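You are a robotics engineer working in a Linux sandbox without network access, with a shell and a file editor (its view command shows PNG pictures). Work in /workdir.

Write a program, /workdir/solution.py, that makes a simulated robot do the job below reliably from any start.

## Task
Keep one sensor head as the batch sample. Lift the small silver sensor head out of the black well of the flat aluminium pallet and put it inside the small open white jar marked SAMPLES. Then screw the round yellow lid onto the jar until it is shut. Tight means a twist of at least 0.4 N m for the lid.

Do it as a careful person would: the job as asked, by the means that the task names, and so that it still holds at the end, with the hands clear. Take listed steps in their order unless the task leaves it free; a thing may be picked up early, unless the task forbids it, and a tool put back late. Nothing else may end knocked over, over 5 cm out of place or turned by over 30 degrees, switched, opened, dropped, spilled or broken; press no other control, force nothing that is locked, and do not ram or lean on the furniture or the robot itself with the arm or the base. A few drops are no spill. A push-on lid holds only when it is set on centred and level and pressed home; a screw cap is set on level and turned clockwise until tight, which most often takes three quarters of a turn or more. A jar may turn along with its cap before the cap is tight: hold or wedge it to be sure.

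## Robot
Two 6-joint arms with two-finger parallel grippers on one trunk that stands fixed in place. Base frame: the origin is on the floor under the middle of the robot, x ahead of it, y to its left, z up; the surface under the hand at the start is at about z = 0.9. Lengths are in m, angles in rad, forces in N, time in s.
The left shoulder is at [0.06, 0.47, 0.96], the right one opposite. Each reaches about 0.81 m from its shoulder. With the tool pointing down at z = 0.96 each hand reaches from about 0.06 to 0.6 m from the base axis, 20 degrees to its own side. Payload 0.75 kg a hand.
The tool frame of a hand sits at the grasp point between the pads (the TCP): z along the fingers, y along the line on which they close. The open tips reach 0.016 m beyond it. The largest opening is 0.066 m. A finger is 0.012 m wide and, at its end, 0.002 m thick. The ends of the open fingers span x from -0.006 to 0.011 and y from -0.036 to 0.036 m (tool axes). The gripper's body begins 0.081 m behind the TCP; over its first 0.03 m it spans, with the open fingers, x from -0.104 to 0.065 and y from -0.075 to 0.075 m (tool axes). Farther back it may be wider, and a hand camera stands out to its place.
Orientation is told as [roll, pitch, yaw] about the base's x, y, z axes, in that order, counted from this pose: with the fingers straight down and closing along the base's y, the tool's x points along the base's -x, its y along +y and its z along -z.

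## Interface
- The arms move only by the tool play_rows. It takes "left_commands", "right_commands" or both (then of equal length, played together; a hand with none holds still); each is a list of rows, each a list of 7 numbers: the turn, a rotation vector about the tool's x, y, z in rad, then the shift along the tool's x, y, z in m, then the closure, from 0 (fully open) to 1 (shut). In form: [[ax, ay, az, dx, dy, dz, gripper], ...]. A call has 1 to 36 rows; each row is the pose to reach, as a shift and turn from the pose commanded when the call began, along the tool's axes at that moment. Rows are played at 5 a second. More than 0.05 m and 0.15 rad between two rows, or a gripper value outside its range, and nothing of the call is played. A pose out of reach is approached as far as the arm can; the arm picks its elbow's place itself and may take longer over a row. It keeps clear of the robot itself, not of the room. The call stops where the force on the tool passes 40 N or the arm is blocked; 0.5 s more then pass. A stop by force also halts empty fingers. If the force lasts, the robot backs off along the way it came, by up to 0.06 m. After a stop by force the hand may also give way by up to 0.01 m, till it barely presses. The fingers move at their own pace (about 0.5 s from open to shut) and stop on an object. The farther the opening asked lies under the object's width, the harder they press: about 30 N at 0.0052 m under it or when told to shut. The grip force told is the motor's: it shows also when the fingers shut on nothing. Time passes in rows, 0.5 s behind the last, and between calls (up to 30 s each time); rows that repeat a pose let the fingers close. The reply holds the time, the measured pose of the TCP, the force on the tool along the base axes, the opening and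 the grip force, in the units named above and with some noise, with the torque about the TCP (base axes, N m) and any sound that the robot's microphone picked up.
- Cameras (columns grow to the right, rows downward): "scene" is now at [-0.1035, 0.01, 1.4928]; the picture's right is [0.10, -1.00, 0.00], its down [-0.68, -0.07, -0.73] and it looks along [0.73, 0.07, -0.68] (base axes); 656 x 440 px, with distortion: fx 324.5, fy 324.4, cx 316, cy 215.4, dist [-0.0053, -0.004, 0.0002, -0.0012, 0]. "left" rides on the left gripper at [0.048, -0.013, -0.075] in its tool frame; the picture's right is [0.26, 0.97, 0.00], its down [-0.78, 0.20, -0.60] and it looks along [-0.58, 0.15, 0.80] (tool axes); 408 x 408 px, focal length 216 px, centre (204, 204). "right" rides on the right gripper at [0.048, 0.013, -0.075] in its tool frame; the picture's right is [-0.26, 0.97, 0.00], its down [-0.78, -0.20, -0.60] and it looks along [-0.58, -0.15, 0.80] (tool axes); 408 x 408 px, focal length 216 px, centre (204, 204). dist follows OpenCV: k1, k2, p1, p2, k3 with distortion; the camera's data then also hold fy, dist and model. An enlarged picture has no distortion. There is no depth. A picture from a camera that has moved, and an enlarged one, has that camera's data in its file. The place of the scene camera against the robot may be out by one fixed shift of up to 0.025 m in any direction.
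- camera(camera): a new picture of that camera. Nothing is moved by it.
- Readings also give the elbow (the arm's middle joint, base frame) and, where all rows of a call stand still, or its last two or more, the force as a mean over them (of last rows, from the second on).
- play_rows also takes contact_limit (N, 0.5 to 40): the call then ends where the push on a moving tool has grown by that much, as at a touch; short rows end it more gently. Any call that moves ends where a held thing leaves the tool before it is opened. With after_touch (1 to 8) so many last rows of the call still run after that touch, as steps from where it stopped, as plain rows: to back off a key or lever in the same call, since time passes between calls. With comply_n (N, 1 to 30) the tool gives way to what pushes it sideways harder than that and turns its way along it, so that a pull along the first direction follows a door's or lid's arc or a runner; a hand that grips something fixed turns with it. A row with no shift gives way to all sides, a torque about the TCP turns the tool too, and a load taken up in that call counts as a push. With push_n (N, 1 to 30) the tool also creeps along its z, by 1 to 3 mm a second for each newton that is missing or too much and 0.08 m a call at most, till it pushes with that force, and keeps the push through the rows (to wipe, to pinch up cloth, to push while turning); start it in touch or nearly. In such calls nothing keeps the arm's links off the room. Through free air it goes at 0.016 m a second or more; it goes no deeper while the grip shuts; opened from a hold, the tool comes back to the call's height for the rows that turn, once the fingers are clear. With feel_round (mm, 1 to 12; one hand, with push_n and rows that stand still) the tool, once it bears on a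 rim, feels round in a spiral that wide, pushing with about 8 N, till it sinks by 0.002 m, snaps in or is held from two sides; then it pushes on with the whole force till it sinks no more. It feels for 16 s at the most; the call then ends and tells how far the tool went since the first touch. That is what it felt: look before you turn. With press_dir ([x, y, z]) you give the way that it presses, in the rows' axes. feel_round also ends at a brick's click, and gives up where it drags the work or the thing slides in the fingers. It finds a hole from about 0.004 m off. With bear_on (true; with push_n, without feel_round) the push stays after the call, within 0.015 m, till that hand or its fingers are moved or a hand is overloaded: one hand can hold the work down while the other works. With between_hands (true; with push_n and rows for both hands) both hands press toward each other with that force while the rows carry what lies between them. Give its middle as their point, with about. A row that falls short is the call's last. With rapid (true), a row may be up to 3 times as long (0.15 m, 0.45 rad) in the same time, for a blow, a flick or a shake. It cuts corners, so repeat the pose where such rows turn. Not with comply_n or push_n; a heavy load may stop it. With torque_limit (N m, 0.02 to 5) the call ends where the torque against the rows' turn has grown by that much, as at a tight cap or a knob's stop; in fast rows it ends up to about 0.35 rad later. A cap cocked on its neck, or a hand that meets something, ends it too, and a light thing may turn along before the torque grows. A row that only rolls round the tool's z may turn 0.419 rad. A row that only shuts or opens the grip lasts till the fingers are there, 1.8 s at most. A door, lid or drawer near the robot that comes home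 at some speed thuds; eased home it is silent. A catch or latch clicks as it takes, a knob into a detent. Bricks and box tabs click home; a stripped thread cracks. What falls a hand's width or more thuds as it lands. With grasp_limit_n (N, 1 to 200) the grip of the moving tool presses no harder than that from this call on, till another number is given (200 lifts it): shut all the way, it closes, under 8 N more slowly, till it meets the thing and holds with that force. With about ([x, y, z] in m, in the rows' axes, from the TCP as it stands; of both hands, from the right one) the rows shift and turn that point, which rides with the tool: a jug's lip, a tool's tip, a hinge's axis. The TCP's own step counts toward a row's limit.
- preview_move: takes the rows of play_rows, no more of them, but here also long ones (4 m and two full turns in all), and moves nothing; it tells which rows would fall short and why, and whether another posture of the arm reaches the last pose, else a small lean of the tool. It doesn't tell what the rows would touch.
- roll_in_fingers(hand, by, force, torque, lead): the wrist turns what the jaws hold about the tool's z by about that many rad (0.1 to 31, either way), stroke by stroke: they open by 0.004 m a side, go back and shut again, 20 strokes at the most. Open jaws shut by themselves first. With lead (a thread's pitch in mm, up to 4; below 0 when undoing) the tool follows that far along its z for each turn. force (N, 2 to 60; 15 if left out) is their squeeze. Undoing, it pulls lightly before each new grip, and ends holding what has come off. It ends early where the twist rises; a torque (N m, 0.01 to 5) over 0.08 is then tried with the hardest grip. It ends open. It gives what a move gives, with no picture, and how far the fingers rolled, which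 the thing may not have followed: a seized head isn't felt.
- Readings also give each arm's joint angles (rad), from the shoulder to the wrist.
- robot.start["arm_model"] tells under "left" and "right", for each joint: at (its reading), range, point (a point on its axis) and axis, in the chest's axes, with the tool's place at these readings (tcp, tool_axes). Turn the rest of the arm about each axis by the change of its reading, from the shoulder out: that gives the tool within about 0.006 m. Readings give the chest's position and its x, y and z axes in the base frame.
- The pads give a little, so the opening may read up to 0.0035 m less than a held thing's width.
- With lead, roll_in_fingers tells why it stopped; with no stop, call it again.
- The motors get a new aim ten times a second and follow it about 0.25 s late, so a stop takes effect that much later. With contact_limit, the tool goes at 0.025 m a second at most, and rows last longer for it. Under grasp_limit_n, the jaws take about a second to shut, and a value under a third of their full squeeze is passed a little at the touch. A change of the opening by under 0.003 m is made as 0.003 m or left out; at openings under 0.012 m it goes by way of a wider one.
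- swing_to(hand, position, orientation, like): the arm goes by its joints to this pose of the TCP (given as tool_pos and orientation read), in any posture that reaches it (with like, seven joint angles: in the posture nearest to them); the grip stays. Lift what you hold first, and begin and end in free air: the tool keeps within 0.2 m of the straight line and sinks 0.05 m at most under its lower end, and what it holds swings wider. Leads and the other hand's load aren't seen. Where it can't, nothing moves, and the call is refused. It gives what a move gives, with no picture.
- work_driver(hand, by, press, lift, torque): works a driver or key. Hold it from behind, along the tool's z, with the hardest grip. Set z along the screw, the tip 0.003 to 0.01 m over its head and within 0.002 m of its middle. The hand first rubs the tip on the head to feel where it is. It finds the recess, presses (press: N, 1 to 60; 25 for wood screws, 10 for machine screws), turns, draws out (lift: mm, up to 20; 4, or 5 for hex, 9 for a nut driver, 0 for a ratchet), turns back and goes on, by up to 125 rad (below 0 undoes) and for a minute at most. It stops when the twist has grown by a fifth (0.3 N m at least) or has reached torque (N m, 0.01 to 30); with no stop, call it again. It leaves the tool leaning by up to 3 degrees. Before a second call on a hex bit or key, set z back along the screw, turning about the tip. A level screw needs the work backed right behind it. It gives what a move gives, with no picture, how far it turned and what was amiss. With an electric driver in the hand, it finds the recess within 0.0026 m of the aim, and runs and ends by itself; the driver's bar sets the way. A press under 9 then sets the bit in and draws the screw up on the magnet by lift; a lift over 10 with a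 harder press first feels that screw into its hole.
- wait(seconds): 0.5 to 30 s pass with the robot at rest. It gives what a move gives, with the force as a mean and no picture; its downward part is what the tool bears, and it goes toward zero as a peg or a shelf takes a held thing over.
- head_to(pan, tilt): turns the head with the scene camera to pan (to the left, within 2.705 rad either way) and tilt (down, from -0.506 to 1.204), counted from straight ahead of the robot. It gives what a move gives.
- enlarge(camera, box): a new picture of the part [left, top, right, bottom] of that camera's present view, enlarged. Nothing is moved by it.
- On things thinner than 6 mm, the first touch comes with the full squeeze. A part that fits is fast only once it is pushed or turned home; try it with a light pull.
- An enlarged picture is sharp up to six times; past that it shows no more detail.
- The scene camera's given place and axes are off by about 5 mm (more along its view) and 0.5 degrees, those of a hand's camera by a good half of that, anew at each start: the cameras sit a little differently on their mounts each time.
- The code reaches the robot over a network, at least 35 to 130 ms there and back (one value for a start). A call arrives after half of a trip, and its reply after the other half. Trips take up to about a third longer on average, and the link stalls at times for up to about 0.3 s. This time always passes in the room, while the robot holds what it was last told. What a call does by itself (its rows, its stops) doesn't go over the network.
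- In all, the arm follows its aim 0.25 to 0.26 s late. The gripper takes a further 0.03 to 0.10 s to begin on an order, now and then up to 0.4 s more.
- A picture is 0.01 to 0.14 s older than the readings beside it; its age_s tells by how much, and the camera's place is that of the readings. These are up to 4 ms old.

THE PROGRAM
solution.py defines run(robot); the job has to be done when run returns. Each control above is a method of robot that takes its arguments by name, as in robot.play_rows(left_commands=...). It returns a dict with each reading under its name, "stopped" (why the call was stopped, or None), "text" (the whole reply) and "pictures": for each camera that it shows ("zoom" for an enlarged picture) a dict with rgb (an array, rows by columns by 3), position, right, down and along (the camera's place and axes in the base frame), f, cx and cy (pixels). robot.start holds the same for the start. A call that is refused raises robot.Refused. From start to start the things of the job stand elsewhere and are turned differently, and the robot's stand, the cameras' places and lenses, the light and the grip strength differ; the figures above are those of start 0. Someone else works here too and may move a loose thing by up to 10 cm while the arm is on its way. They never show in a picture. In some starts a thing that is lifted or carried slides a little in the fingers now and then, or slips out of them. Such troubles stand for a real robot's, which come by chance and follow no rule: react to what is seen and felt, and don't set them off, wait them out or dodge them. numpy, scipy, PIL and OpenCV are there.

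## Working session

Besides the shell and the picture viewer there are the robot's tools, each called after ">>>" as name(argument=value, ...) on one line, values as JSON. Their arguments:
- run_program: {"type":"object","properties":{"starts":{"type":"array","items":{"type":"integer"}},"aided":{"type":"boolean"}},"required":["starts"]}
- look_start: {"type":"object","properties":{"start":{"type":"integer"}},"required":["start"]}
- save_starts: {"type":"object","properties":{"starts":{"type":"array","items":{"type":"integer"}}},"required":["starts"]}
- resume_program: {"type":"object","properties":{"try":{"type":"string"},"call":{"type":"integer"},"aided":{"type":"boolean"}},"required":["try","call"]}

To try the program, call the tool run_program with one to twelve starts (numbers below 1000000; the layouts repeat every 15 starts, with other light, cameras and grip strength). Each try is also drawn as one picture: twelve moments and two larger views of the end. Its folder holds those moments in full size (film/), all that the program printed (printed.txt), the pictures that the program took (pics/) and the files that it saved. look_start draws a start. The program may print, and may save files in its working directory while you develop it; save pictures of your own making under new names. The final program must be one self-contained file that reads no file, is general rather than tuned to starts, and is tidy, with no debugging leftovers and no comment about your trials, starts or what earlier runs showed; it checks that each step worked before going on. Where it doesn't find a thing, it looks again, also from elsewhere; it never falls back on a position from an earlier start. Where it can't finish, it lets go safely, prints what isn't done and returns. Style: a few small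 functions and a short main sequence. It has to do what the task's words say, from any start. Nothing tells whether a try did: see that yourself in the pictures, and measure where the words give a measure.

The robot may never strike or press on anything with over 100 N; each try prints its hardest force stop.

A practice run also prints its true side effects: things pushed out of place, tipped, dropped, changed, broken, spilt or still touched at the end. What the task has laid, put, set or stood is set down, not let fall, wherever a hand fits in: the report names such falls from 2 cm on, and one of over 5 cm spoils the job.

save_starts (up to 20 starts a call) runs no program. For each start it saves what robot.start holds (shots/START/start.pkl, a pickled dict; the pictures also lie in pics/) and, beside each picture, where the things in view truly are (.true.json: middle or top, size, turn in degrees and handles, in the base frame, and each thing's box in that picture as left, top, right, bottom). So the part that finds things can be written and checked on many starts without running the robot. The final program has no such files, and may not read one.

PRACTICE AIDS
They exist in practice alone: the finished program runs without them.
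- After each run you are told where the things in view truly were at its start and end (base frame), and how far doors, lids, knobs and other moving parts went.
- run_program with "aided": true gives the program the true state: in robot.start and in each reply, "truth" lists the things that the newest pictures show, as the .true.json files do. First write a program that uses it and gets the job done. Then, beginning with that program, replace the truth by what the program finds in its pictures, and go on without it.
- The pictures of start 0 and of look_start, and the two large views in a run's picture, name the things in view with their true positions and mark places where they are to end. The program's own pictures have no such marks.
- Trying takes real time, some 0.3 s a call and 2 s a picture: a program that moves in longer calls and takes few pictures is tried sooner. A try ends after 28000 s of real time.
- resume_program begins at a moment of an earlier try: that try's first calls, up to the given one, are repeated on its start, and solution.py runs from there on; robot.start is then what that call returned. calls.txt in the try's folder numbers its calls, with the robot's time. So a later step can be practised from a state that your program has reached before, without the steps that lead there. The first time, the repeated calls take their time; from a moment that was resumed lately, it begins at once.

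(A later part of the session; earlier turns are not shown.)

```bash
cd /workdir/dev; ls; cat mk.sh; wc -l p0_head.py dbg.py p1_vision.py p2_motion.py p3_task.py; cat p0_head.py; cat dbg.py
```

```text
an1.py
an10.py
an11.py
an12.py
an13.py
an14.py
an15.py
an16.py
an17.py
an18.py
an19.py
an2.py
an20.py
an21.py
an22.py
an23.py
an24.py
an25.py
an26.py
an3.py
an4.py
an5.py
an6.py
an7.py
an8.py
an9.py
base.py
common.py
dbg.py
dsheet.py
ks.py
mk.sh
p0_head.py
p1_b.py
p1_c.py
p1_old.py
p1_vision.py
p2_b.py
p2_c.py
p2_motion.py
p2_old.py
p3_b.py
p3_c.py
p3_old.py
p3_task.py
rel.py
sheet.py
show.sh
sum.sh
tw.py
x1.py
x2.py
x3.py
x4.py
#!/bin/bash
cd /workdir/dev; cat p0_head.py dbg.py p1_vision.py p2_motion.py "$@" > ../solution.py; python -c "import ast;ast.parse(open('/workdir/solution.py').read())"
   43 p0_head.py
   35 dbg.py
  304 p1_vision.py
  254 p2_motion.py
  452 p3_task.py
 1088 total
from contextlib import suppress
from itertools import cycle, product

import cv2
import numpy as np
from scipy.ndimage import map_coordinates
from scipy.optimize import least_squares
from scipy.spatial.transform import Rotation

# Sizes of the parts (m).
LID_R, LID_H = 0.0217, 0.012
MOUTH_R, NECK_R, RING_R, JAR_R, JAR_H = 0.0165, 0.0192, 0.022, 0.026, 0.048
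RING_DROP, RING_EDGE_DROP = 0.0115, 0.0128
HEAD_SIZE = np.array([0.021, 0.013, 0.010])
WINDOW = np.array([[0.35, 4.15, 0], [-8.55, 4.15, 0], [-8.55, -4.15, 0], [0.35, -4.15, 0]]) / 1000
WELL_H, SHUT_H = 0.016, 0.052
TABLE, FRONT, TILT = 0.9, 0.34, 0.49
FINGERTIP_PINCH, AXIS_PINCH = np.array([0.003, 0, 0.012]), np.array([0.0005, 0, 0.012])
OPENING, HOVER = 0.066, np.array([0.035, 0, 0.1])
FIRM_TWIST, FULL_TWIST = 0.52, 0.74
WRIST, STRETCH = 0.2, 0.57
FINGER = np.array([[0.011, -0.002, 0.018], [-0.004, -0.002, 0.018], [0.011, 0.005, 0.018], [-0.03, -0.002, -0.06], [0.032, 0.05, -0.055], [-0.03, 0.05, -0.06]])
FINGERTIP = np.array([[-3.9, 0, 4], [-1.6, 0, 16], [8.5, 0, 16], [8.5, 1.6, 16], [10.5, 8.3, 4]]) / 1000
CAMERA_AXES = ("right", "down", "along")
PARKED = {"left": [0.28, 0.36, 1.13], "right": [0.28, -0.38, 1.13]}
JOINTS = [0, 1, 3, 4, 5, 6]
LEAD_LIMITS = np.array([[-15, -110, -30, -15, -20, -15], [15, 20, 20, 15, 15, 15]]) / 1000
UP = np.array([0.0, 0.0, 1.0])
DOWN_POSE = np.diag([-1.0, 1.0, -1.0])


def unit(v):
    return v / np.linalg.norm(v, axis=-1, keepdims=True)


def rot(vector):
    return Rotation.from_rotvec(vector).as_matrix()


def rotvec(matrix):
    return Rotation.from_matrix(matrix).as_rotvec()


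import pickle
DEBUG = True
EMPTY = False
import builtins
_out = open('dbg.txt', 'w', buffering=1)
def print(*a, **k): builtins.print(*a, **k, file=_out)
np.set_printoptions(precision=4, suppress=True, linewidth=200)
class Log:
    def __init__(self, robot):
        self.robot = robot; self.start = robot.start; self.Refused = robot.Refused; self.log = [('start', {}, robot.start)]
        self.T = {}; self.note(robot.start)
        for c in ('left', 'right'):
            if c not in self.start['pictures']: self.start['pictures'][c] = robot.camera(camera=c)['pictures'][c]
    def note(self, r):
        for t in r.get('truth') or []: self.T[t['name']] = t
    def __getattr__(self, name):
        def call(**kw):
            r = getattr(self.robot, name)(**kw)
            self.log.append((name, kw, r)); self.note(r)
            return r
        return call
    def save(self):
        pickle.dump(self.log, open('log.pkl', 'wb'))
    def tell(self, *names):
        for n in names:
            if n in self.T: print('   TRUE', n, {k: v for k, v in self.T[n].items() if k not in ('name', 'size', 'box')})
KEPT = []
def keep(tag, pic, **extra):
    KEPT.append((tag, pic, extra))
def run(robot):
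    robot = Log(robot)
    try:
        main(robot)
    finally:
        robot.save(); pickle.dump(KEPT, open('data.pkl', 'wb'))
```

```bash
cd /workdir/dev; cat p1_vision.py
```

```text
def project(pic, points):
    d = np.asarray(points) - pic["position"]
    depth = np.maximum(d @ pic["along"], 1e-3)
    return np.stack([pic["cx"] + pic["f"] * (d @ pic["right"]) / depth,
                     pic["cy"] + pic["f"] * (d @ pic["down"]) / depth], -1)


def sample(image, uv):
    return map_coordinates(image, [uv[..., 1] - 0.5, uv[..., 0] - 0.5], order=1, mode="nearest")


def in_view(pic, uv, margin=2):
    return ((uv > margin) & (uv < np.array(pic["rgb"].shape[1::-1]) - margin)).all(-1)


def brightness(pic, blur=1.0):
    """Log brightness, so that contrasts don't depend on the light."""
    return cv2.GaussianBlur(np.log(pic["rgb"].astype(np.float32).mean(2) + 10), (0, 0), blur)


def yellowness(pic, blur=1.0, relative=True):
    rgb = cv2.GaussianBlur(pic["rgb"].astype(np.float32), (0, 0), blur)
    level = np.minimum(rgb[..., 0], rgb[..., 1])
    return (level - rgb[..., 2]) / (rgb[..., 0] + 25 if relative else 150)


def edge_normals(pic, points, tangents):
    uv = project(pic, points)
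    t = unit(project(pic, points + 1e-4 * tangents) - uv)
    return uv, np.stack([t[..., 1], -t[..., 0]], -1)


def find_edges(pic, image, points, tangents, reach, least):
    """For each model point, the steepest rise of the image across the model's edge."""
    uv, normal = edge_normals(pic, points, tangents)
    span = max(2.0, reach * pic["f"] / np.mean((points - pic["position"]) @ pic["along"]))
    steps = np.arange(-span - 1.5, span + 1.5, 0.25)
    profile = sample(image, uv[:, None] + steps[:, None] * normal[:, None])
    rise = np.nan_to_num(profile[:, 12:] - profile[:, :-12])
    best = rise.argmax(1)
    found = uv + steps[best + 6, None] * normal
    good = (rise.max(1) > least) & (best > 0) & (best < rise.shape[1] - 1) & in_view(pic, found)
    return found, normal, good


def fit_edges(edges, x, spread, reaches):
    """Fit the parameters x so that the model's edges lie on those of the pictures.

    edges: (picture, image, least rise, model), where model(x) gives points, tangents and which are visible.
    Returns x and, for each edge, the share of its points that lie on an edge of the picture."""
    prior = x = np.array(x, float)
    for reach in reaches:
        seen = []
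        for pic, image, least, model in edges:
            points, tangents, visible = model(x)
            found, normal, good = find_edges(pic, image, points, tangents, reach, least)
            scale = np.mean((points - pic["position"]) @ pic["along"]) / pic["f"]
            seen.append((pic, model, found, normal * scale, good & visible))

        def misses(x):
            return [((project(pic, model(x)[0]) - found) * normal).sum(1)[good] for pic, model, found, normal, good in seen]

        x = least_squares(lambda x: np.concatenate([m / (0.2 * reach) for m in misses(x)] + [0.3 * (x - prior) / spread]),
                          x, loss="cauchy", x_scale=spread, max_nfev=25).x
    return x, [np.sum(np.abs(m) < 0.5 * reaches[-1]) / len(s[4]) for m, s in zip(misses(x), seen)]


def search_edges(edges, x, half):
    """x with its first two parameters changed, by up to half, so that the model meets as much edge as it can."""
    grid, score = np.mgrid[-half:half:0.0004, -half:half:0.0004, 0:1].reshape(3, -1).T, 0
    for pic, image, least, model in edges:
        points, tangents, visible = model(x)
        uv, normal = edge_normals(pic, points + grid[:, None], tangents)
        rise = np.nan_to_num(sample(image, uv + 4 * normal) - sample(image, uv - 4 * normal))
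        score = score + (np.clip(rise / (4 * least), -1, 1) * visible).sum(1)
    return np.r_[x[:2] + grid[score.argmax(), :2], x[2:]]


def covered(pic, shapes):
    """Which pixels lie behind these convex shapes?"""
    mask = np.zeros(pic["rgb"].shape[:2], np.uint8)
    for shape in shapes:
        cv2.fillConvexPoly(mask, cv2.convexHull(project(pic, shape).astype(np.int32)), 1)
    return mask > 0


def axis_of(x):
    return unit(np.array([x[3], x[4], 1.0]))


def circle(centre, axis, radius, n=90):
    """Points and tangents of a circle; seen from above, its edge normals point inward."""
    u = unit(np.cross([0, 1, 0], axis))
    angle = np.linspace(0, 2 * np.pi, n, endpoint=False)[:, None]
    out = np.cos(angle) * u + np.sin(angle) * np.cross(axis, u)
    return centre + radius * out, np.cross(axis, out)


def lines(starts, ends):
    """Points and tangents of straight edges."""
    points = np.linspace(starts, ends, 16, axis=1)[:, 2:-2]
    return points.reshape(-1, 3), np.repeat(unit(ends - starts), 12, 0)


def fit_lid(pic, top, tilt=0.1):
    """Centre of the lid's top and its axis, or None."""
    def rim(x):
        return *circle(x[:3], axis_of(x), LID_R), True

    edges = [(pic, yellowness(pic, relative=False), 0.05, rim)]
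    x, (share,) = fit_edges(edges, [*top, 0, 0], [0.02, 0.02, 0.02, tilt, tilt], (0.004, 0.002, 0.001, 0.0005))
    return (x[:3], axis_of(x)) if share > 0.6 else None


def fit_raised_lid(pic, top, axis=UP, height=SHUT_H - JAR_H + RING_EDGE_DROP, in_front=()):
    """The same for a lid off the table, by its outline. On the jar, the jar's yellow ring adds to its height."""
    def outline(x):
        points, tangents = circle(x[:3], axis_of(x), LID_R)
        side_shows = np.sum(np.cross(tangents, axis_of(x)) * (pic["position"] - points), axis=1) > 0
        return points - np.outer(side_shows, height * axis_of(x)), tangents, True

    edges = [(pic, np.where(covered(pic, in_front), np.nan, yellowness(pic, relative=False)), 0.08, outline)]
    x, (share,) = fit_edges(edges, [*top, *axis[:2] / axis[2]], [0.01, 0.01, 0.01, 0.1, 0.1], (0.004, 0.002, 0.001, 0.0005))
    if DEBUG: print('outline share', share)
    return (x[:3], axis_of(x)) if share > (0.5 if in_front else 0.8) else None


def jar_edges(pic, mouth, in_front=()):
    """The edge of the jar's mouth and both edges of its yellow ring. in_front: shapes that hide a part of them."""
    def edge(radius, drop, sign):
        def model(x):
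            points, tangents = circle(x[:3] - drop * axis_of(x), axis_of(x), radius)
            rays = points - pic["position"]
            level = pic["position"] + rays * (x[2] - pic["position"][2]) / rays[:, 2:]
            return points, sign * tangents, np.linalg.norm(level - x[:3], axis=1) > (NECK_R + 0.0005 if drop else 0)
        return model

    yellow, bright = yellowness(pic), brightness(pic)
    white = np.percentile(sample(bright, project(pic, circle(mouth, UP, 0.018)[0])), 85)
    bright, hidden = np.exp(2 * np.minimum(bright - white, 0.15)), covered(pic, in_front)
    bright[hidden] = yellow[hidden] = np.nan
    return [(pic, bright, 0.05, edge(MOUTH_R, 0, -1)), (pic, yellow, 0.08, edge(NECK_R, RING_DROP, -1)),
            (pic, yellow, 0.08, edge(RING_R, RING_EDGE_DROP, 1))]


def fit_jar(pic, mouth):
    """Centre of the jar's mouth and its axis, or None."""
    x, shares = fit_edges(jar_edges(pic, mouth), [*mouth, 0, 0], [0.02, 0.02, 0.02, 0.1, 0.1], (0.0025, 0.0015, 0.0008, 0.0005))
    if DEBUG: print('jar shares', np.round(shares, 2))
    return (x[:3], axis_of(x)) if shares[0] > 0.6 and shares[2] > 0.25 else None


def fit_hidden_jar(edges, mouth):
    """Centre of the upright jar's mouth by what shows of these edges, or None."""
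    x = search_edges(edges, np.r_[mouth, 0, 0], 0.008)
    x, shares = fit_edges(edges, x, [0.005, 0.005, 0.001, 1e-4, 1e-4], (0.0015, 0.0008, 0.0005))
    if DEBUG: print('hidden jar shares', np.round(shares, 2))
    return x[:3] if max(shares) > 0.14 else None


def spot_tilted_lid(pic, top, axis):
    """Top of the lid on the tilted jar, by the outline of its yellow; or None."""
    rim, out = circle(top, axis, LID_R, 36)[0], circle(0 * UP, axis, 0.002, 36)[0]
    near = unit(out) @ unit(np.cross(axis, np.cross(pic["position"] - top, axis)))
    drop = np.where(near > 0, SHUT_H - JAR_H + RING_EDGE_DROP + 0.001, 0)[:, None] * axis
    across = out - 0.002 * near[:, None] * axis
    ray = top - pic["position"]
    grid = np.mgrid[-0.03:0.03:0.001, -0.03:0.03:0.001, -0.012:0.02:0.003].reshape(3, -1).T @ [[1, 0, 0], [0, 1, 0], ray / ray[2]]
    yellow = np.clip(yellowness(pic) / 0.4, 0, 1)
    inside, outside = (sample(yellow, project(pic, rim - drop + side * across + grid[:, None])) for side in (-0.5, 0.5))
    score = (inside - outside).mean(1) + sample(yellow, project(pic, (rim + top) / 2 + grid[:, None])).mean(1)
    if DEBUG: print('tilted score', score.max(), grid[score.argmax()])
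    return top + grid[score.argmax()] if score.max() > 1.3 else None


def fit_fingertip(pic, side, width):
    """How far a fingertip seems to lie from its place, along the tool's x and y; or None. It needs a light ground."""
    corners = (FINGERTIP + [0, width / 2, 0]) * [1, side, 1]
    points, tangents = lines(corners[[0, 1, 3]], corners[[1, 2, 4]])
    edges = [(pic, brightness(pic), 0.06, lambda x: (points + x, side * tangents, True))]
    x, (share,) = fit_edges(edges, search_edges(edges, np.zeros(3), 0.009), [0.02] * 3, (0.002, 0.0012, 0.0006))
    sight = [0.0035, side * width / 2, 0.016] + x - pic["position"]
    if DEBUG: print('tip', side, x, share)
    return x - sight * x[2] / sight[2] if share > 0.9 and abs(x[2]) < 0.016 else None


def top_view(pic, image, centre, half, step, turn=0.0):
    """The image laid out on the level plane through centre, with the grid of places that it covers."""
    ticks = np.arange(-half, half, step)
    grid = centre + np.stack(np.broadcast_arrays(ticks[:, None], ticks[None], 0.0), -1) @ rot(turn * UP).T
    uv = project(pic, grid)
    view = sample(image, uv)
    view[~in_view(pic, uv, 0)] = np.median(view)
    return view, grid


def ring_mean(view, inner, outer, step, part=None):
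    """Mean of the view over a ring round each place; part: over that sixth of the ring alone."""
    n = int(outer / step) + 1
    i, j = np.mgrid[-n:n + 1, -n:n + 1] * step
    kernel = np.clip((np.hypot(i, j) - inner) / step + 0.5, 0, 1) * np.clip((outer - np.hypot(i, j)) / step + 0.5, 0, 1)
    if part is not None:
        kernel *= np.cos(np.arctan2(j, i) - part * np.pi / 3) > 0.86
    return cv2.filter2D(view, -1, (kernel / kernel.sum()).astype(np.float32))


def best_place(pic, near, half, scorer, heights):
    """The best-scoring place round near, tried at several heights. Returns the score and the place."""
    found = []
    for height in heights:
        score, grid = scorer(near + height * UP, half)
        i = np.unravel_index(score.argmax(), score.shape)
        found.append((score[i], grid[i]))
    return max(found, key=lambda f: f[0])


def spot_lid(pic, near, half, heights=(0,), step=0.001):
    """Top of the lid: a yellow disc with no yellow round it."""
    yellow = np.clip(yellowness(pic) / 0.5, 0, 1) * np.clip(yellowness(pic, relative=False) / 0.5, 0, 1)

    def scorer(centre, half):
        view, grid = top_view(pic, yellow, centre, half + 0.03, step)
        inside = np.min([ring_mean(view, 0, 0.020, step, k) for k in range(6)] + [ring_mean(view, 0, 0.008, step)], 0)
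        return inside - 0.5 * ring_mean(view, 0.0225, 0.027, step) - ring_mean(view, 0.034, 0.04, step), grid

    score, place = best_place(pic, near, half, scorer, heights)
    if DEBUG: print('lid score',score)
    return place if score > 0.55 else None


def spot_jar(pic, near, half, heights=(0,), step=0.001):
    """Mouth of the jar: a bright rim round a darker hole, with a yellow ring below it."""
    bright, yellow = brightness(pic, 0.5), np.clip(yellowness(pic, 0.5) / 0.4, 0, 1)

    def scorer(centre, half):
        view, grid = top_view(pic, bright, centre, half + 0.03, step)
        rim = [ring_mean(view, 0.017, 0.019, step, k) - ring_mean(view, 0.011, 0.015, step, k) for k in range(6)]
        below = top_view(pic, yellow, centre - RING_DROP * UP, half + 0.03, step)[0]
        ring = ring_mean(below, 0.019, 0.022, step) - ring_mean(below, 0.025, 0.03, step) - ring_mean(below, 0, 0.015, step)
        return np.clip(np.clip(rim, -0.4, 0.4).mean(0), 0, None) / 0.4 * np.clip(ring / 0.3, 0, 1), grid

    score, place = best_place(pic, near, half, scorer, heights)
    if DEBUG: print('jar score',score)
    return place if score > 0.3 else None


def match_head(pic, near, half, heights, ray, step, turns, least=0.55):
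    """Middle of the sensor head's top and the direction of its length, by its outline and dark window; or None."""
    red = cv2.GaussianBlur(np.log(pic["rgb"][..., 0].astype(np.float32) + 10), (0, 0), 0.6)
    size, found = np.round(HEAD_SIZE[:2] / step / 2.02).astype(int), []
    i, j = np.mgrid[1 - size[0]:size[0], 1 - size[1]:size[1]] * step
    face = np.interp(np.maximum(np.abs(i + 0.0041) - 0.0003, np.abs(j)), [0.0026, 0.0032, 0.0039, 0.0045], [0.4, 0, 0, 1])
    inner = tuple(slice(n, -n) for n in size)
    for height, turn in product(heights, np.linspace(0, 2 * np.pi, turns, endpoint=False)):
        view, grid = top_view(pic, red, near + height * ray, half + 0.012, step, turn)
        edges = [cv2.blur(np.tanh(slope / 0.05), along) for slope, along in
                 zip(np.gradient(view), [(2 * size[1] - 3, 1), (1, 2 * size[0] - 3)])]
        outline = np.mean([np.abs(np.roll(edges[k], side * size[k], k)[inner]) for k in (0, 1) for side in (-1, 1)], 0)
        window = cv2.matchTemplate(view, face.astype(np.float32), cv2.TM_CCOEFF_NORMED)[1:-1, 1:-1]
        score = outline * (1 + 2 * np.maximum(window, 0)) / 3
        best = np.unravel_index(score.argmax(), score.shape)
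        found.append((score[best], grid[inner][best], rot(turn * UP)[:, 0]))
    score, top, length = max(found, key=lambda f: f[0])
    if DEBUG: print('head score %.2f' % score, top - near)
    return (top, length) if score > least else None


def spot_head(pic, near, half, heights=(0,)):
    found = match_head(pic, near, half, heights, UP, 0.0007 if half < 0.15 else 0.001, 24)
    return found and found[0]


def fit_head(pic, top):
    """The same from close by, where the size of the window in the picture tells the head's height."""
    def window(x):
        corners = x[:3] + WINDOW @ rot(x[3] * UP).T
        return *lines(corners, np.roll(corners, 1, 0)), True

    ray, light = top - pic["position"], np.exp(brightness(pic))
    found = match_head(pic, top, 0.012, (-WELL_H, 0, WELL_H), ray / ray[2], 0.0004, 36, least=0.4)
    if found is None:
        return None
    x, (share,) = fit_edges([(pic, light / np.percentile(light, 99), 0.05, window)], [*found[0], np.arctan2(*found[1][1::-1])],
                            [0.02, 0.02, 0.02, 0.3], (0.0012, 0.0008, 0.0004))
    if DEBUG: print('window share', share)
    return (x[:3], rot(x[3] * UP)[:, 0]) if share > 0.8 else None


def beside_wall(pic, top, length):
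    """Does the well's dark floor end close to one side of the head?"""
    sides = sample(brightness(pic, 4), project(pic, top + np.outer([-0.025, 0.025], np.cross(UP, length))))
    if DEBUG: print('sides', sides)
    return abs(sides[0] - sides[1]) > 0.5


def jar_filled(pic, mouth):
    """Do sharp edges show on the jar's plain floor?"""
    view, grid = top_view(pic, brightness(pic), mouth - 0.036 * UP, 0.025, 0.0004)
    neck = np.all([covered(pic, [circle(mouth - drop * UP, UP, MOUTH_R - 0.002)[0]]) for drop in (0, 0.014)], 0)
    slope = np.hypot(*np.gradient(cv2.GaussianBlur(view, (0, 0), 1)))[sample(neck * 1.0, project(pic, grid)) > 0.99]
    if DEBUG: print('filled', len(slope), np.percentile(slope, 97))
    return np.percentile(slope, 97) > 0.08
```

```bash
cd /workdir/dev; cat p2_motion.py
```

```text
class Trouble(Exception):
    """A step hasn't worked; it may be tried again."""


def check(condition, complaint):
    if not condition:
        raise Trouble(complaint)


def attitude(yaw, lean=0.0):
    """Tool axes with the tool's -x toward yaw and the fingers leaning from plumb toward its +x."""
    return rot(yaw * UP) @ DOWN_POSE @ rot([0, lean, 0])


class Arm:
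    """One arm and its camera. Poses are levelled by what the camera has seen; moves allow for the joints' friction."""

    def __init__(self, robot, name):
        self.robot, self.name, self.reply = robot, name, robot.start
        model, chest = robot.start["arm_model"][name], np.array(robot.start["chest axes"])
        origin = np.array(robot.start["chest position"])
        self.zero, self.range = np.array(model["at"])[JOINTS], np.array(model["range"])[JOINTS]
        self.pivots = np.array(model["point"])[JOINTS] @ chest + origin
        self.axes = unit(np.array(model["axis"])[JOINTS] @ chest)
        self.tool = np.array(model["tcp"]) @ chest + origin, rot(rotvec((np.array(model["tool_axes"]) @ chest).T))
        self.shoulder, self.aim = self.pivots[1], self.zero
        self.lead = np.array([[-4, -50, -6, -4, -4, -4], [4, 5, 6, 4, 4, 4]]) / 1000
        self.skew, self.table, self.closure, self.tips = np.eye(3), TABLE, 0.0, {}
        self.mount = in_frame(robot.start["pictures"][name], self.place, self.facing)
        self.load, self.taken, self.stopped = None, None, False
        self.swing(np.array(PARKED[name]), DOWN_POSE)
        self.calibrate()

    def __getitem__(self, reading):
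        return np.array(self.reply[f"{self.name}_{reading}"])

    @property
    def place(self):
        return self["tool_pos"]

    @property
    def facing(self):
        return self.skew.T @ Rotation.from_euler("xyz", self["orientation"]).as_matrix() @ DOWN_POSE

    @property
    def joints(self):
        return self.inverse(self.place, self.facing, self["joint angles"][JOINTS])

    @property
    def twist(self):
        """The clockwise torque that the wrist puts on what it holds."""
        return -self["moment"] @ self.skew @ self.facing[:, 2]

    @property
    def holding(self):
        return bool(self.load and self["width"] > 0.006)

    def forward(self, joints):
        turn, shift, axes, pivots = np.eye(3), np.zeros(3), [], []
        for axis, pivot, step in zip(self.axes, self.pivots, rot(self.axes * (joints - self.zero)[:, None])):
            axes.append(turn @ axis)
            pivots.append(turn @ pivot + shift)
            shift, turn = shift + turn @ (pivot - step @ pivot), turn @ step
        place = turn @ self.tool[0] + shift
        return place, turn @ self.tool[1], np.hstack([np.cross(axes, place - np.array(pivots)), axes]).T

    def inverse(self, place, facing, joints):
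        for _ in range(40):
            here, turn, jacobian = self.forward(joints)
            miss = np.r_[place - here, rotvec(self.skew @ facing @ turn.T)]
            if np.abs(miss).max() < 1e-5:
                break
            step = np.linalg.solve(jacobian.T @ jacobian + 1e-5 * np.eye(6), jacobian.T @ miss)
            joints = joints + step * min(1, 0.3 / np.abs(step).max())
        return joints

    def overreach(self, place, facing):
        """How far this pose lies beyond the reach in which the arm can be steered well, measured level."""
        wrist = place - WRIST * self.skew @ facing[:, 2] - self.shoulder
        return np.linalg.norm(wrist[..., :2], axis=-1) - np.sqrt(STRETCH ** 2 - wrist[..., 2] ** 2)

    def within_reach(self, place, facing):
        outward = unit((place - WRIST * self.skew @ facing[:, 2] - self.shoulder) * [1, 1, 0])
        return place - max(0, self.overreach(place, facing) - 0.015) * outward

    def heading(self, place):
        """The direction from the shoulder to this place."""
        return np.arctan2(*(place - self.shoulder)[1::-1])

    def play(self, aims, hold=0, **options):
        """Send the joints through these aims, as rows of the tool."""
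        path = [self.aim]
        for aim in aims:
            (p0, r0, _), (p1, r1, _) = self.forward(path[-1]), self.forward(aim)
            count = 1 + int(max(np.linalg.norm(p1 - p0) / 0.045, np.linalg.norm(rotvec(r0.T @ r1)) / 0.135))
            path += list(np.linspace(path[-1], aim, count + 1)[1:])
        path = path[1:] + path[-1:] * hold
        for first in range(0, len(path), 36):
            origin, axes, _ = self.forward(self.aim)
            poses = [self.forward(aim) for aim in path[first:first + 36]]
            rows = [np.r_[rotvec(axes.T @ turn), axes.T @ (place - origin), self.closure].tolist() for place, turn, _ in poses]
            self.reply = self.robot.play_rows(**{self.name + "_commands": rows}, **options)
            self.aim = path[first:first + 36][-1]
            if self.reply["stopped"]:
                self.aim, self.stopped = self.joints, True
                if DEBUG: print('STOP', self.name, self.reply['text'])
                raise Trouble(self.reply["stopped"])
            check(self.holding or not self.load, f"the {self.load} has slipped out of the fingers")

    def move(self, place, facing, step=0.03):
        """Go along a straight line. Each joint's aim leads it by what its friction has been seen to need."""
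        here, joints, place = self.place, self.joints, self.within_reach(place, facing)
        start, goal = joints, self.inverse(place, facing, joints)
        goal[5] = np.clip((goal[5] + np.pi) % (2 * np.pi) - np.pi, -3, 3)
        count = 1 + int(max(np.linalg.norm(place - here) / step, np.abs(goal - start).max() / 0.11))
        lead, since, way, aims = self.aim - joints, joints, np.zeros(6), []
        for part in np.arange(1, count + 1) / count:
            between = start + part * (goal - start)
            ahead = self.inverse(here + part * (place - here), self.skew.T @ self.forward(between)[1], between)
            moving = np.abs(ahead - since) > 0.0012
            way, since = np.where(moving, np.sign(ahead - since), way), np.where(moving, ahead, since)
            needed = np.select([way < 0, way > 0], self.lead, lead)
            aims += [joints + needed] * int(np.abs(needed - lead).max() > 0.02) + [ahead + needed]
            joints, lead = ahead, needed
        self.play(aims, hold=1)
        self.learn(way)
        if DEBUG: print(f"  mv {self.name[0]} t={self.reply['t']:.0f} to {np.round(place,4)} err {np.round(1000*(self.place-place),1)} rot {np.round(1000*rotvec(self.facing@facing.T))} lead {np.round(1000*(self.aim-self.joints)).astype(int)} el {self.joints[2]:.2f} Fz {self['force'][2]} w {self['width']}")

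    def learn(self, way):
        self.lead = np.clip(np.where([way < 0, way > 0], self.aim - self.joints, self.lead), *LEAD_LIMITS)

    def nudge(self, place, within):
        """Take out a small error by the shoulder and the wrist alone. Returns which way each joint was sent."""
        joints, step = self.joints, np.zeros(6)
        jacobian = self.forward(joints)[2][:3]
        step[[1, 3, 4]] = np.clip(np.linalg.solve(jacobian[:, [1, 3, 4]], place - self.place), -0.04, 0.04)
        way = np.sign(step) * (np.abs(step) * np.linalg.norm(jacobian, axis=0) > within * np.array([1, 1.5, 1, 0.6, 0.6, 1]))
        if way.any():
            self.play([np.select([way < 0, way > 0], joints + step + self.lead, self.aim)], hold=1)
            if DEBUG: print(f"   nd err {np.round(1000*(self.place-place),1)} step {np.round(1000*(step*np.abs(way))[[1,3,4]])} lead {np.round(1000*(self.aim-self.joints)).astype(int)} q5 {joints[4]:.2f} Fz {self['force'][2]}")
        return way

    def adjust(self, place, within):
        for _ in range(4):
            self.learn(self.nudge(place, within))

    def settle(self, place, facing, within=0.001, step=0.03):
        """Move, then take out what the readings show to be left over."""
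        place = self.within_reach(place, facing)
        for _ in range(3):
            self.move(place, facing, step)
            if np.linalg.norm((self.place - place) * [1, 1, 0.4]) < 0.004 and np.linalg.norm(rotvec(self.facing @ facing.T)) < 0.025:
                break
        self.adjust(place, within)

    def travel(self, place, facing):
        """Move in free air, first rising till what the hand holds would pass over the jar."""
        if self.place[2] < self.table + 0.08:
            self.move(np.r_[self.place[:2], self.table + 0.09], self.facing, step=0.012)
        self.move(place, facing)

    def lower(self, place, give):
        """Go down to place in short steps, but stop when the tool stays behind by more than give."""
        for height in np.linspace(self.place[2], place[2], 2 + int(abs(self.place[2] - place[2]) / 0.0025))[1:]:
            self.nudge(np.r_[place[:2], height], 0.0009)
            if self.place[2] - height > give:
                break

    def roll(self, angle, **options):
        """Turn the last joint alone; clockwise from behind is positive."""
        self.play([self.aim - [0, 0, 0, 0, 0, angle]], hold=1, **options)

    def swing(self, place, facing):
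        orientation = Rotation.from_matrix(self.skew @ facing @ DOWN_POSE).as_euler("xyz")
        self.reply = self.robot.swing_to(hand=self.name, position=place.tolist(), orientation=orientation.tolist(),
                                         like=self["joint angles"].tolist())
        self.aim, self.stopped = self.inverse(place, facing, self.joints), False

    def grip(self, width, **options):
        self.closure, self.load = float(np.clip(1 - width / OPENING, 0, 1)), None
        self.play([self.aim], hold=2, **options)
        return float(self["width"])

    def seize(self, thing, width):
        self.taken = self.place, self.facing
        if abs(self.grip(0) + 0.0015 - width) > 0.004:
            self.grip(min(width + 0.02, OPENING))
            raise Trouble(f"the fingers have missed the {thing}")
        self.load = thing

    def set_down(self, place, facing):
        """Lower what the hand holds till it stands, with the tool at about this place; let go and rise clear."""
        if self.holding:
            with suppress(Trouble):
                self.settle(place + 0.004 * UP, facing, within=0.003, step=0.01)
                self.lower(place - 0.005 * UP, give=0.002)
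        self.grip(min(self["width"] + 0.025, OPENING) if self.holding else OPENING)
        self.move(self.place + 0.05 * UP, facing, step=0.012)

    def put_back(self):
        self.travel(self.taken[0] + 0.08 * UP, self.taken[1])
        self.set_down(*self.taken)

    def mounted(self, pic):
        """The picture with its camera where it truly is against the fingers and the vertical."""
        return dict(pic, position=self.place + self.facing @ self.mount["position"],
                    **{axis: pic[axis] @ self.skew for axis in CAMERA_AXES})

    def fingers(self):
        """A convex shape round each finger."""
        return [self.place + (FINGER + [0, self["width"] / 2, 0]) * [1, side, 1] @ self.facing.T for side in (-1, 1)]

    def look(self):
        """A whole picture, with the fingers painted out."""
        pic = self.mounted(self.robot.camera(camera=self.name)["pictures"][self.name])
        pic["rgb"] = np.where(covered(pic, self.fingers())[..., None], 255, pic["rgb"])
        if DEBUG: keep('look', pic)
        return pic

    def zoom(self, point, radius):
        """An enlarged picture of what lies round this point."""
        pic = self.mounted(enlarge(self.robot, self.name, self.mount, (point - self.place) @ self.facing, radius))
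        if DEBUG: keep('zoom', pic, near=point, place=self.place, facing=self.facing, width=self['width'], arm=self.name, truth=dict(self.robot.T))
        return pic

    def level(self, axis):
        """Take this axis, of a thing that stands on the table, to be the true vertical."""
        self.skew = self.skew @ rot(np.cross(UP, axis))

    def calibrate(self):
        """Find the camera's place on its mount from where it sees the open fingertips. Tells whether it is known."""
        missing = [side for side in (-1, 1) if self.tips.get(side) is None]
        for side in missing:
            pic = self.zoom(self.place + self.facing @ [0.003, side * 0.035, 0.011], 0.018)
            self.tips[side] = fit_fingertip(in_frame(pic, self.place, self.facing), side, self["width"])
        known = all(tip is not None for tip in self.tips.values())
        if known and missing:
            sight, spread = [0.0035, 0, 0.016] - self.mount["position"], (self.tips[1] - self.tips[-1])[1] / self["width"]
            self.mount["position"] += spread * sight - (self.tips[1] + self.tips[-1]) / 2
            if DEBUG: print('camera shift', spread * sight - (self.tips[1] + self.tips[-1]) / 2)
        return known


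def in_frame(pic, origin, axes):
    return dict(pic, position=(pic["position"] - origin) @ axes, **{axis: pic[axis] @ axes for axis in CAMERA_AXES})


def enlarge(robot, camera, pic, point, radius):
    size = np.array(pic["rgb"].shape[1::-1])
    half = int(np.clip(radius * pic["f"] / np.linalg.norm(point - pic["position"]), 34, size.min() // 2))
    u, v = np.clip(project(pic, point), half, size - half).astype(int).tolist()
    return robot.enlarge(camera=camera, box=[u - half, v - half, u + half, v + half])["pictures"]["zoom"]
```

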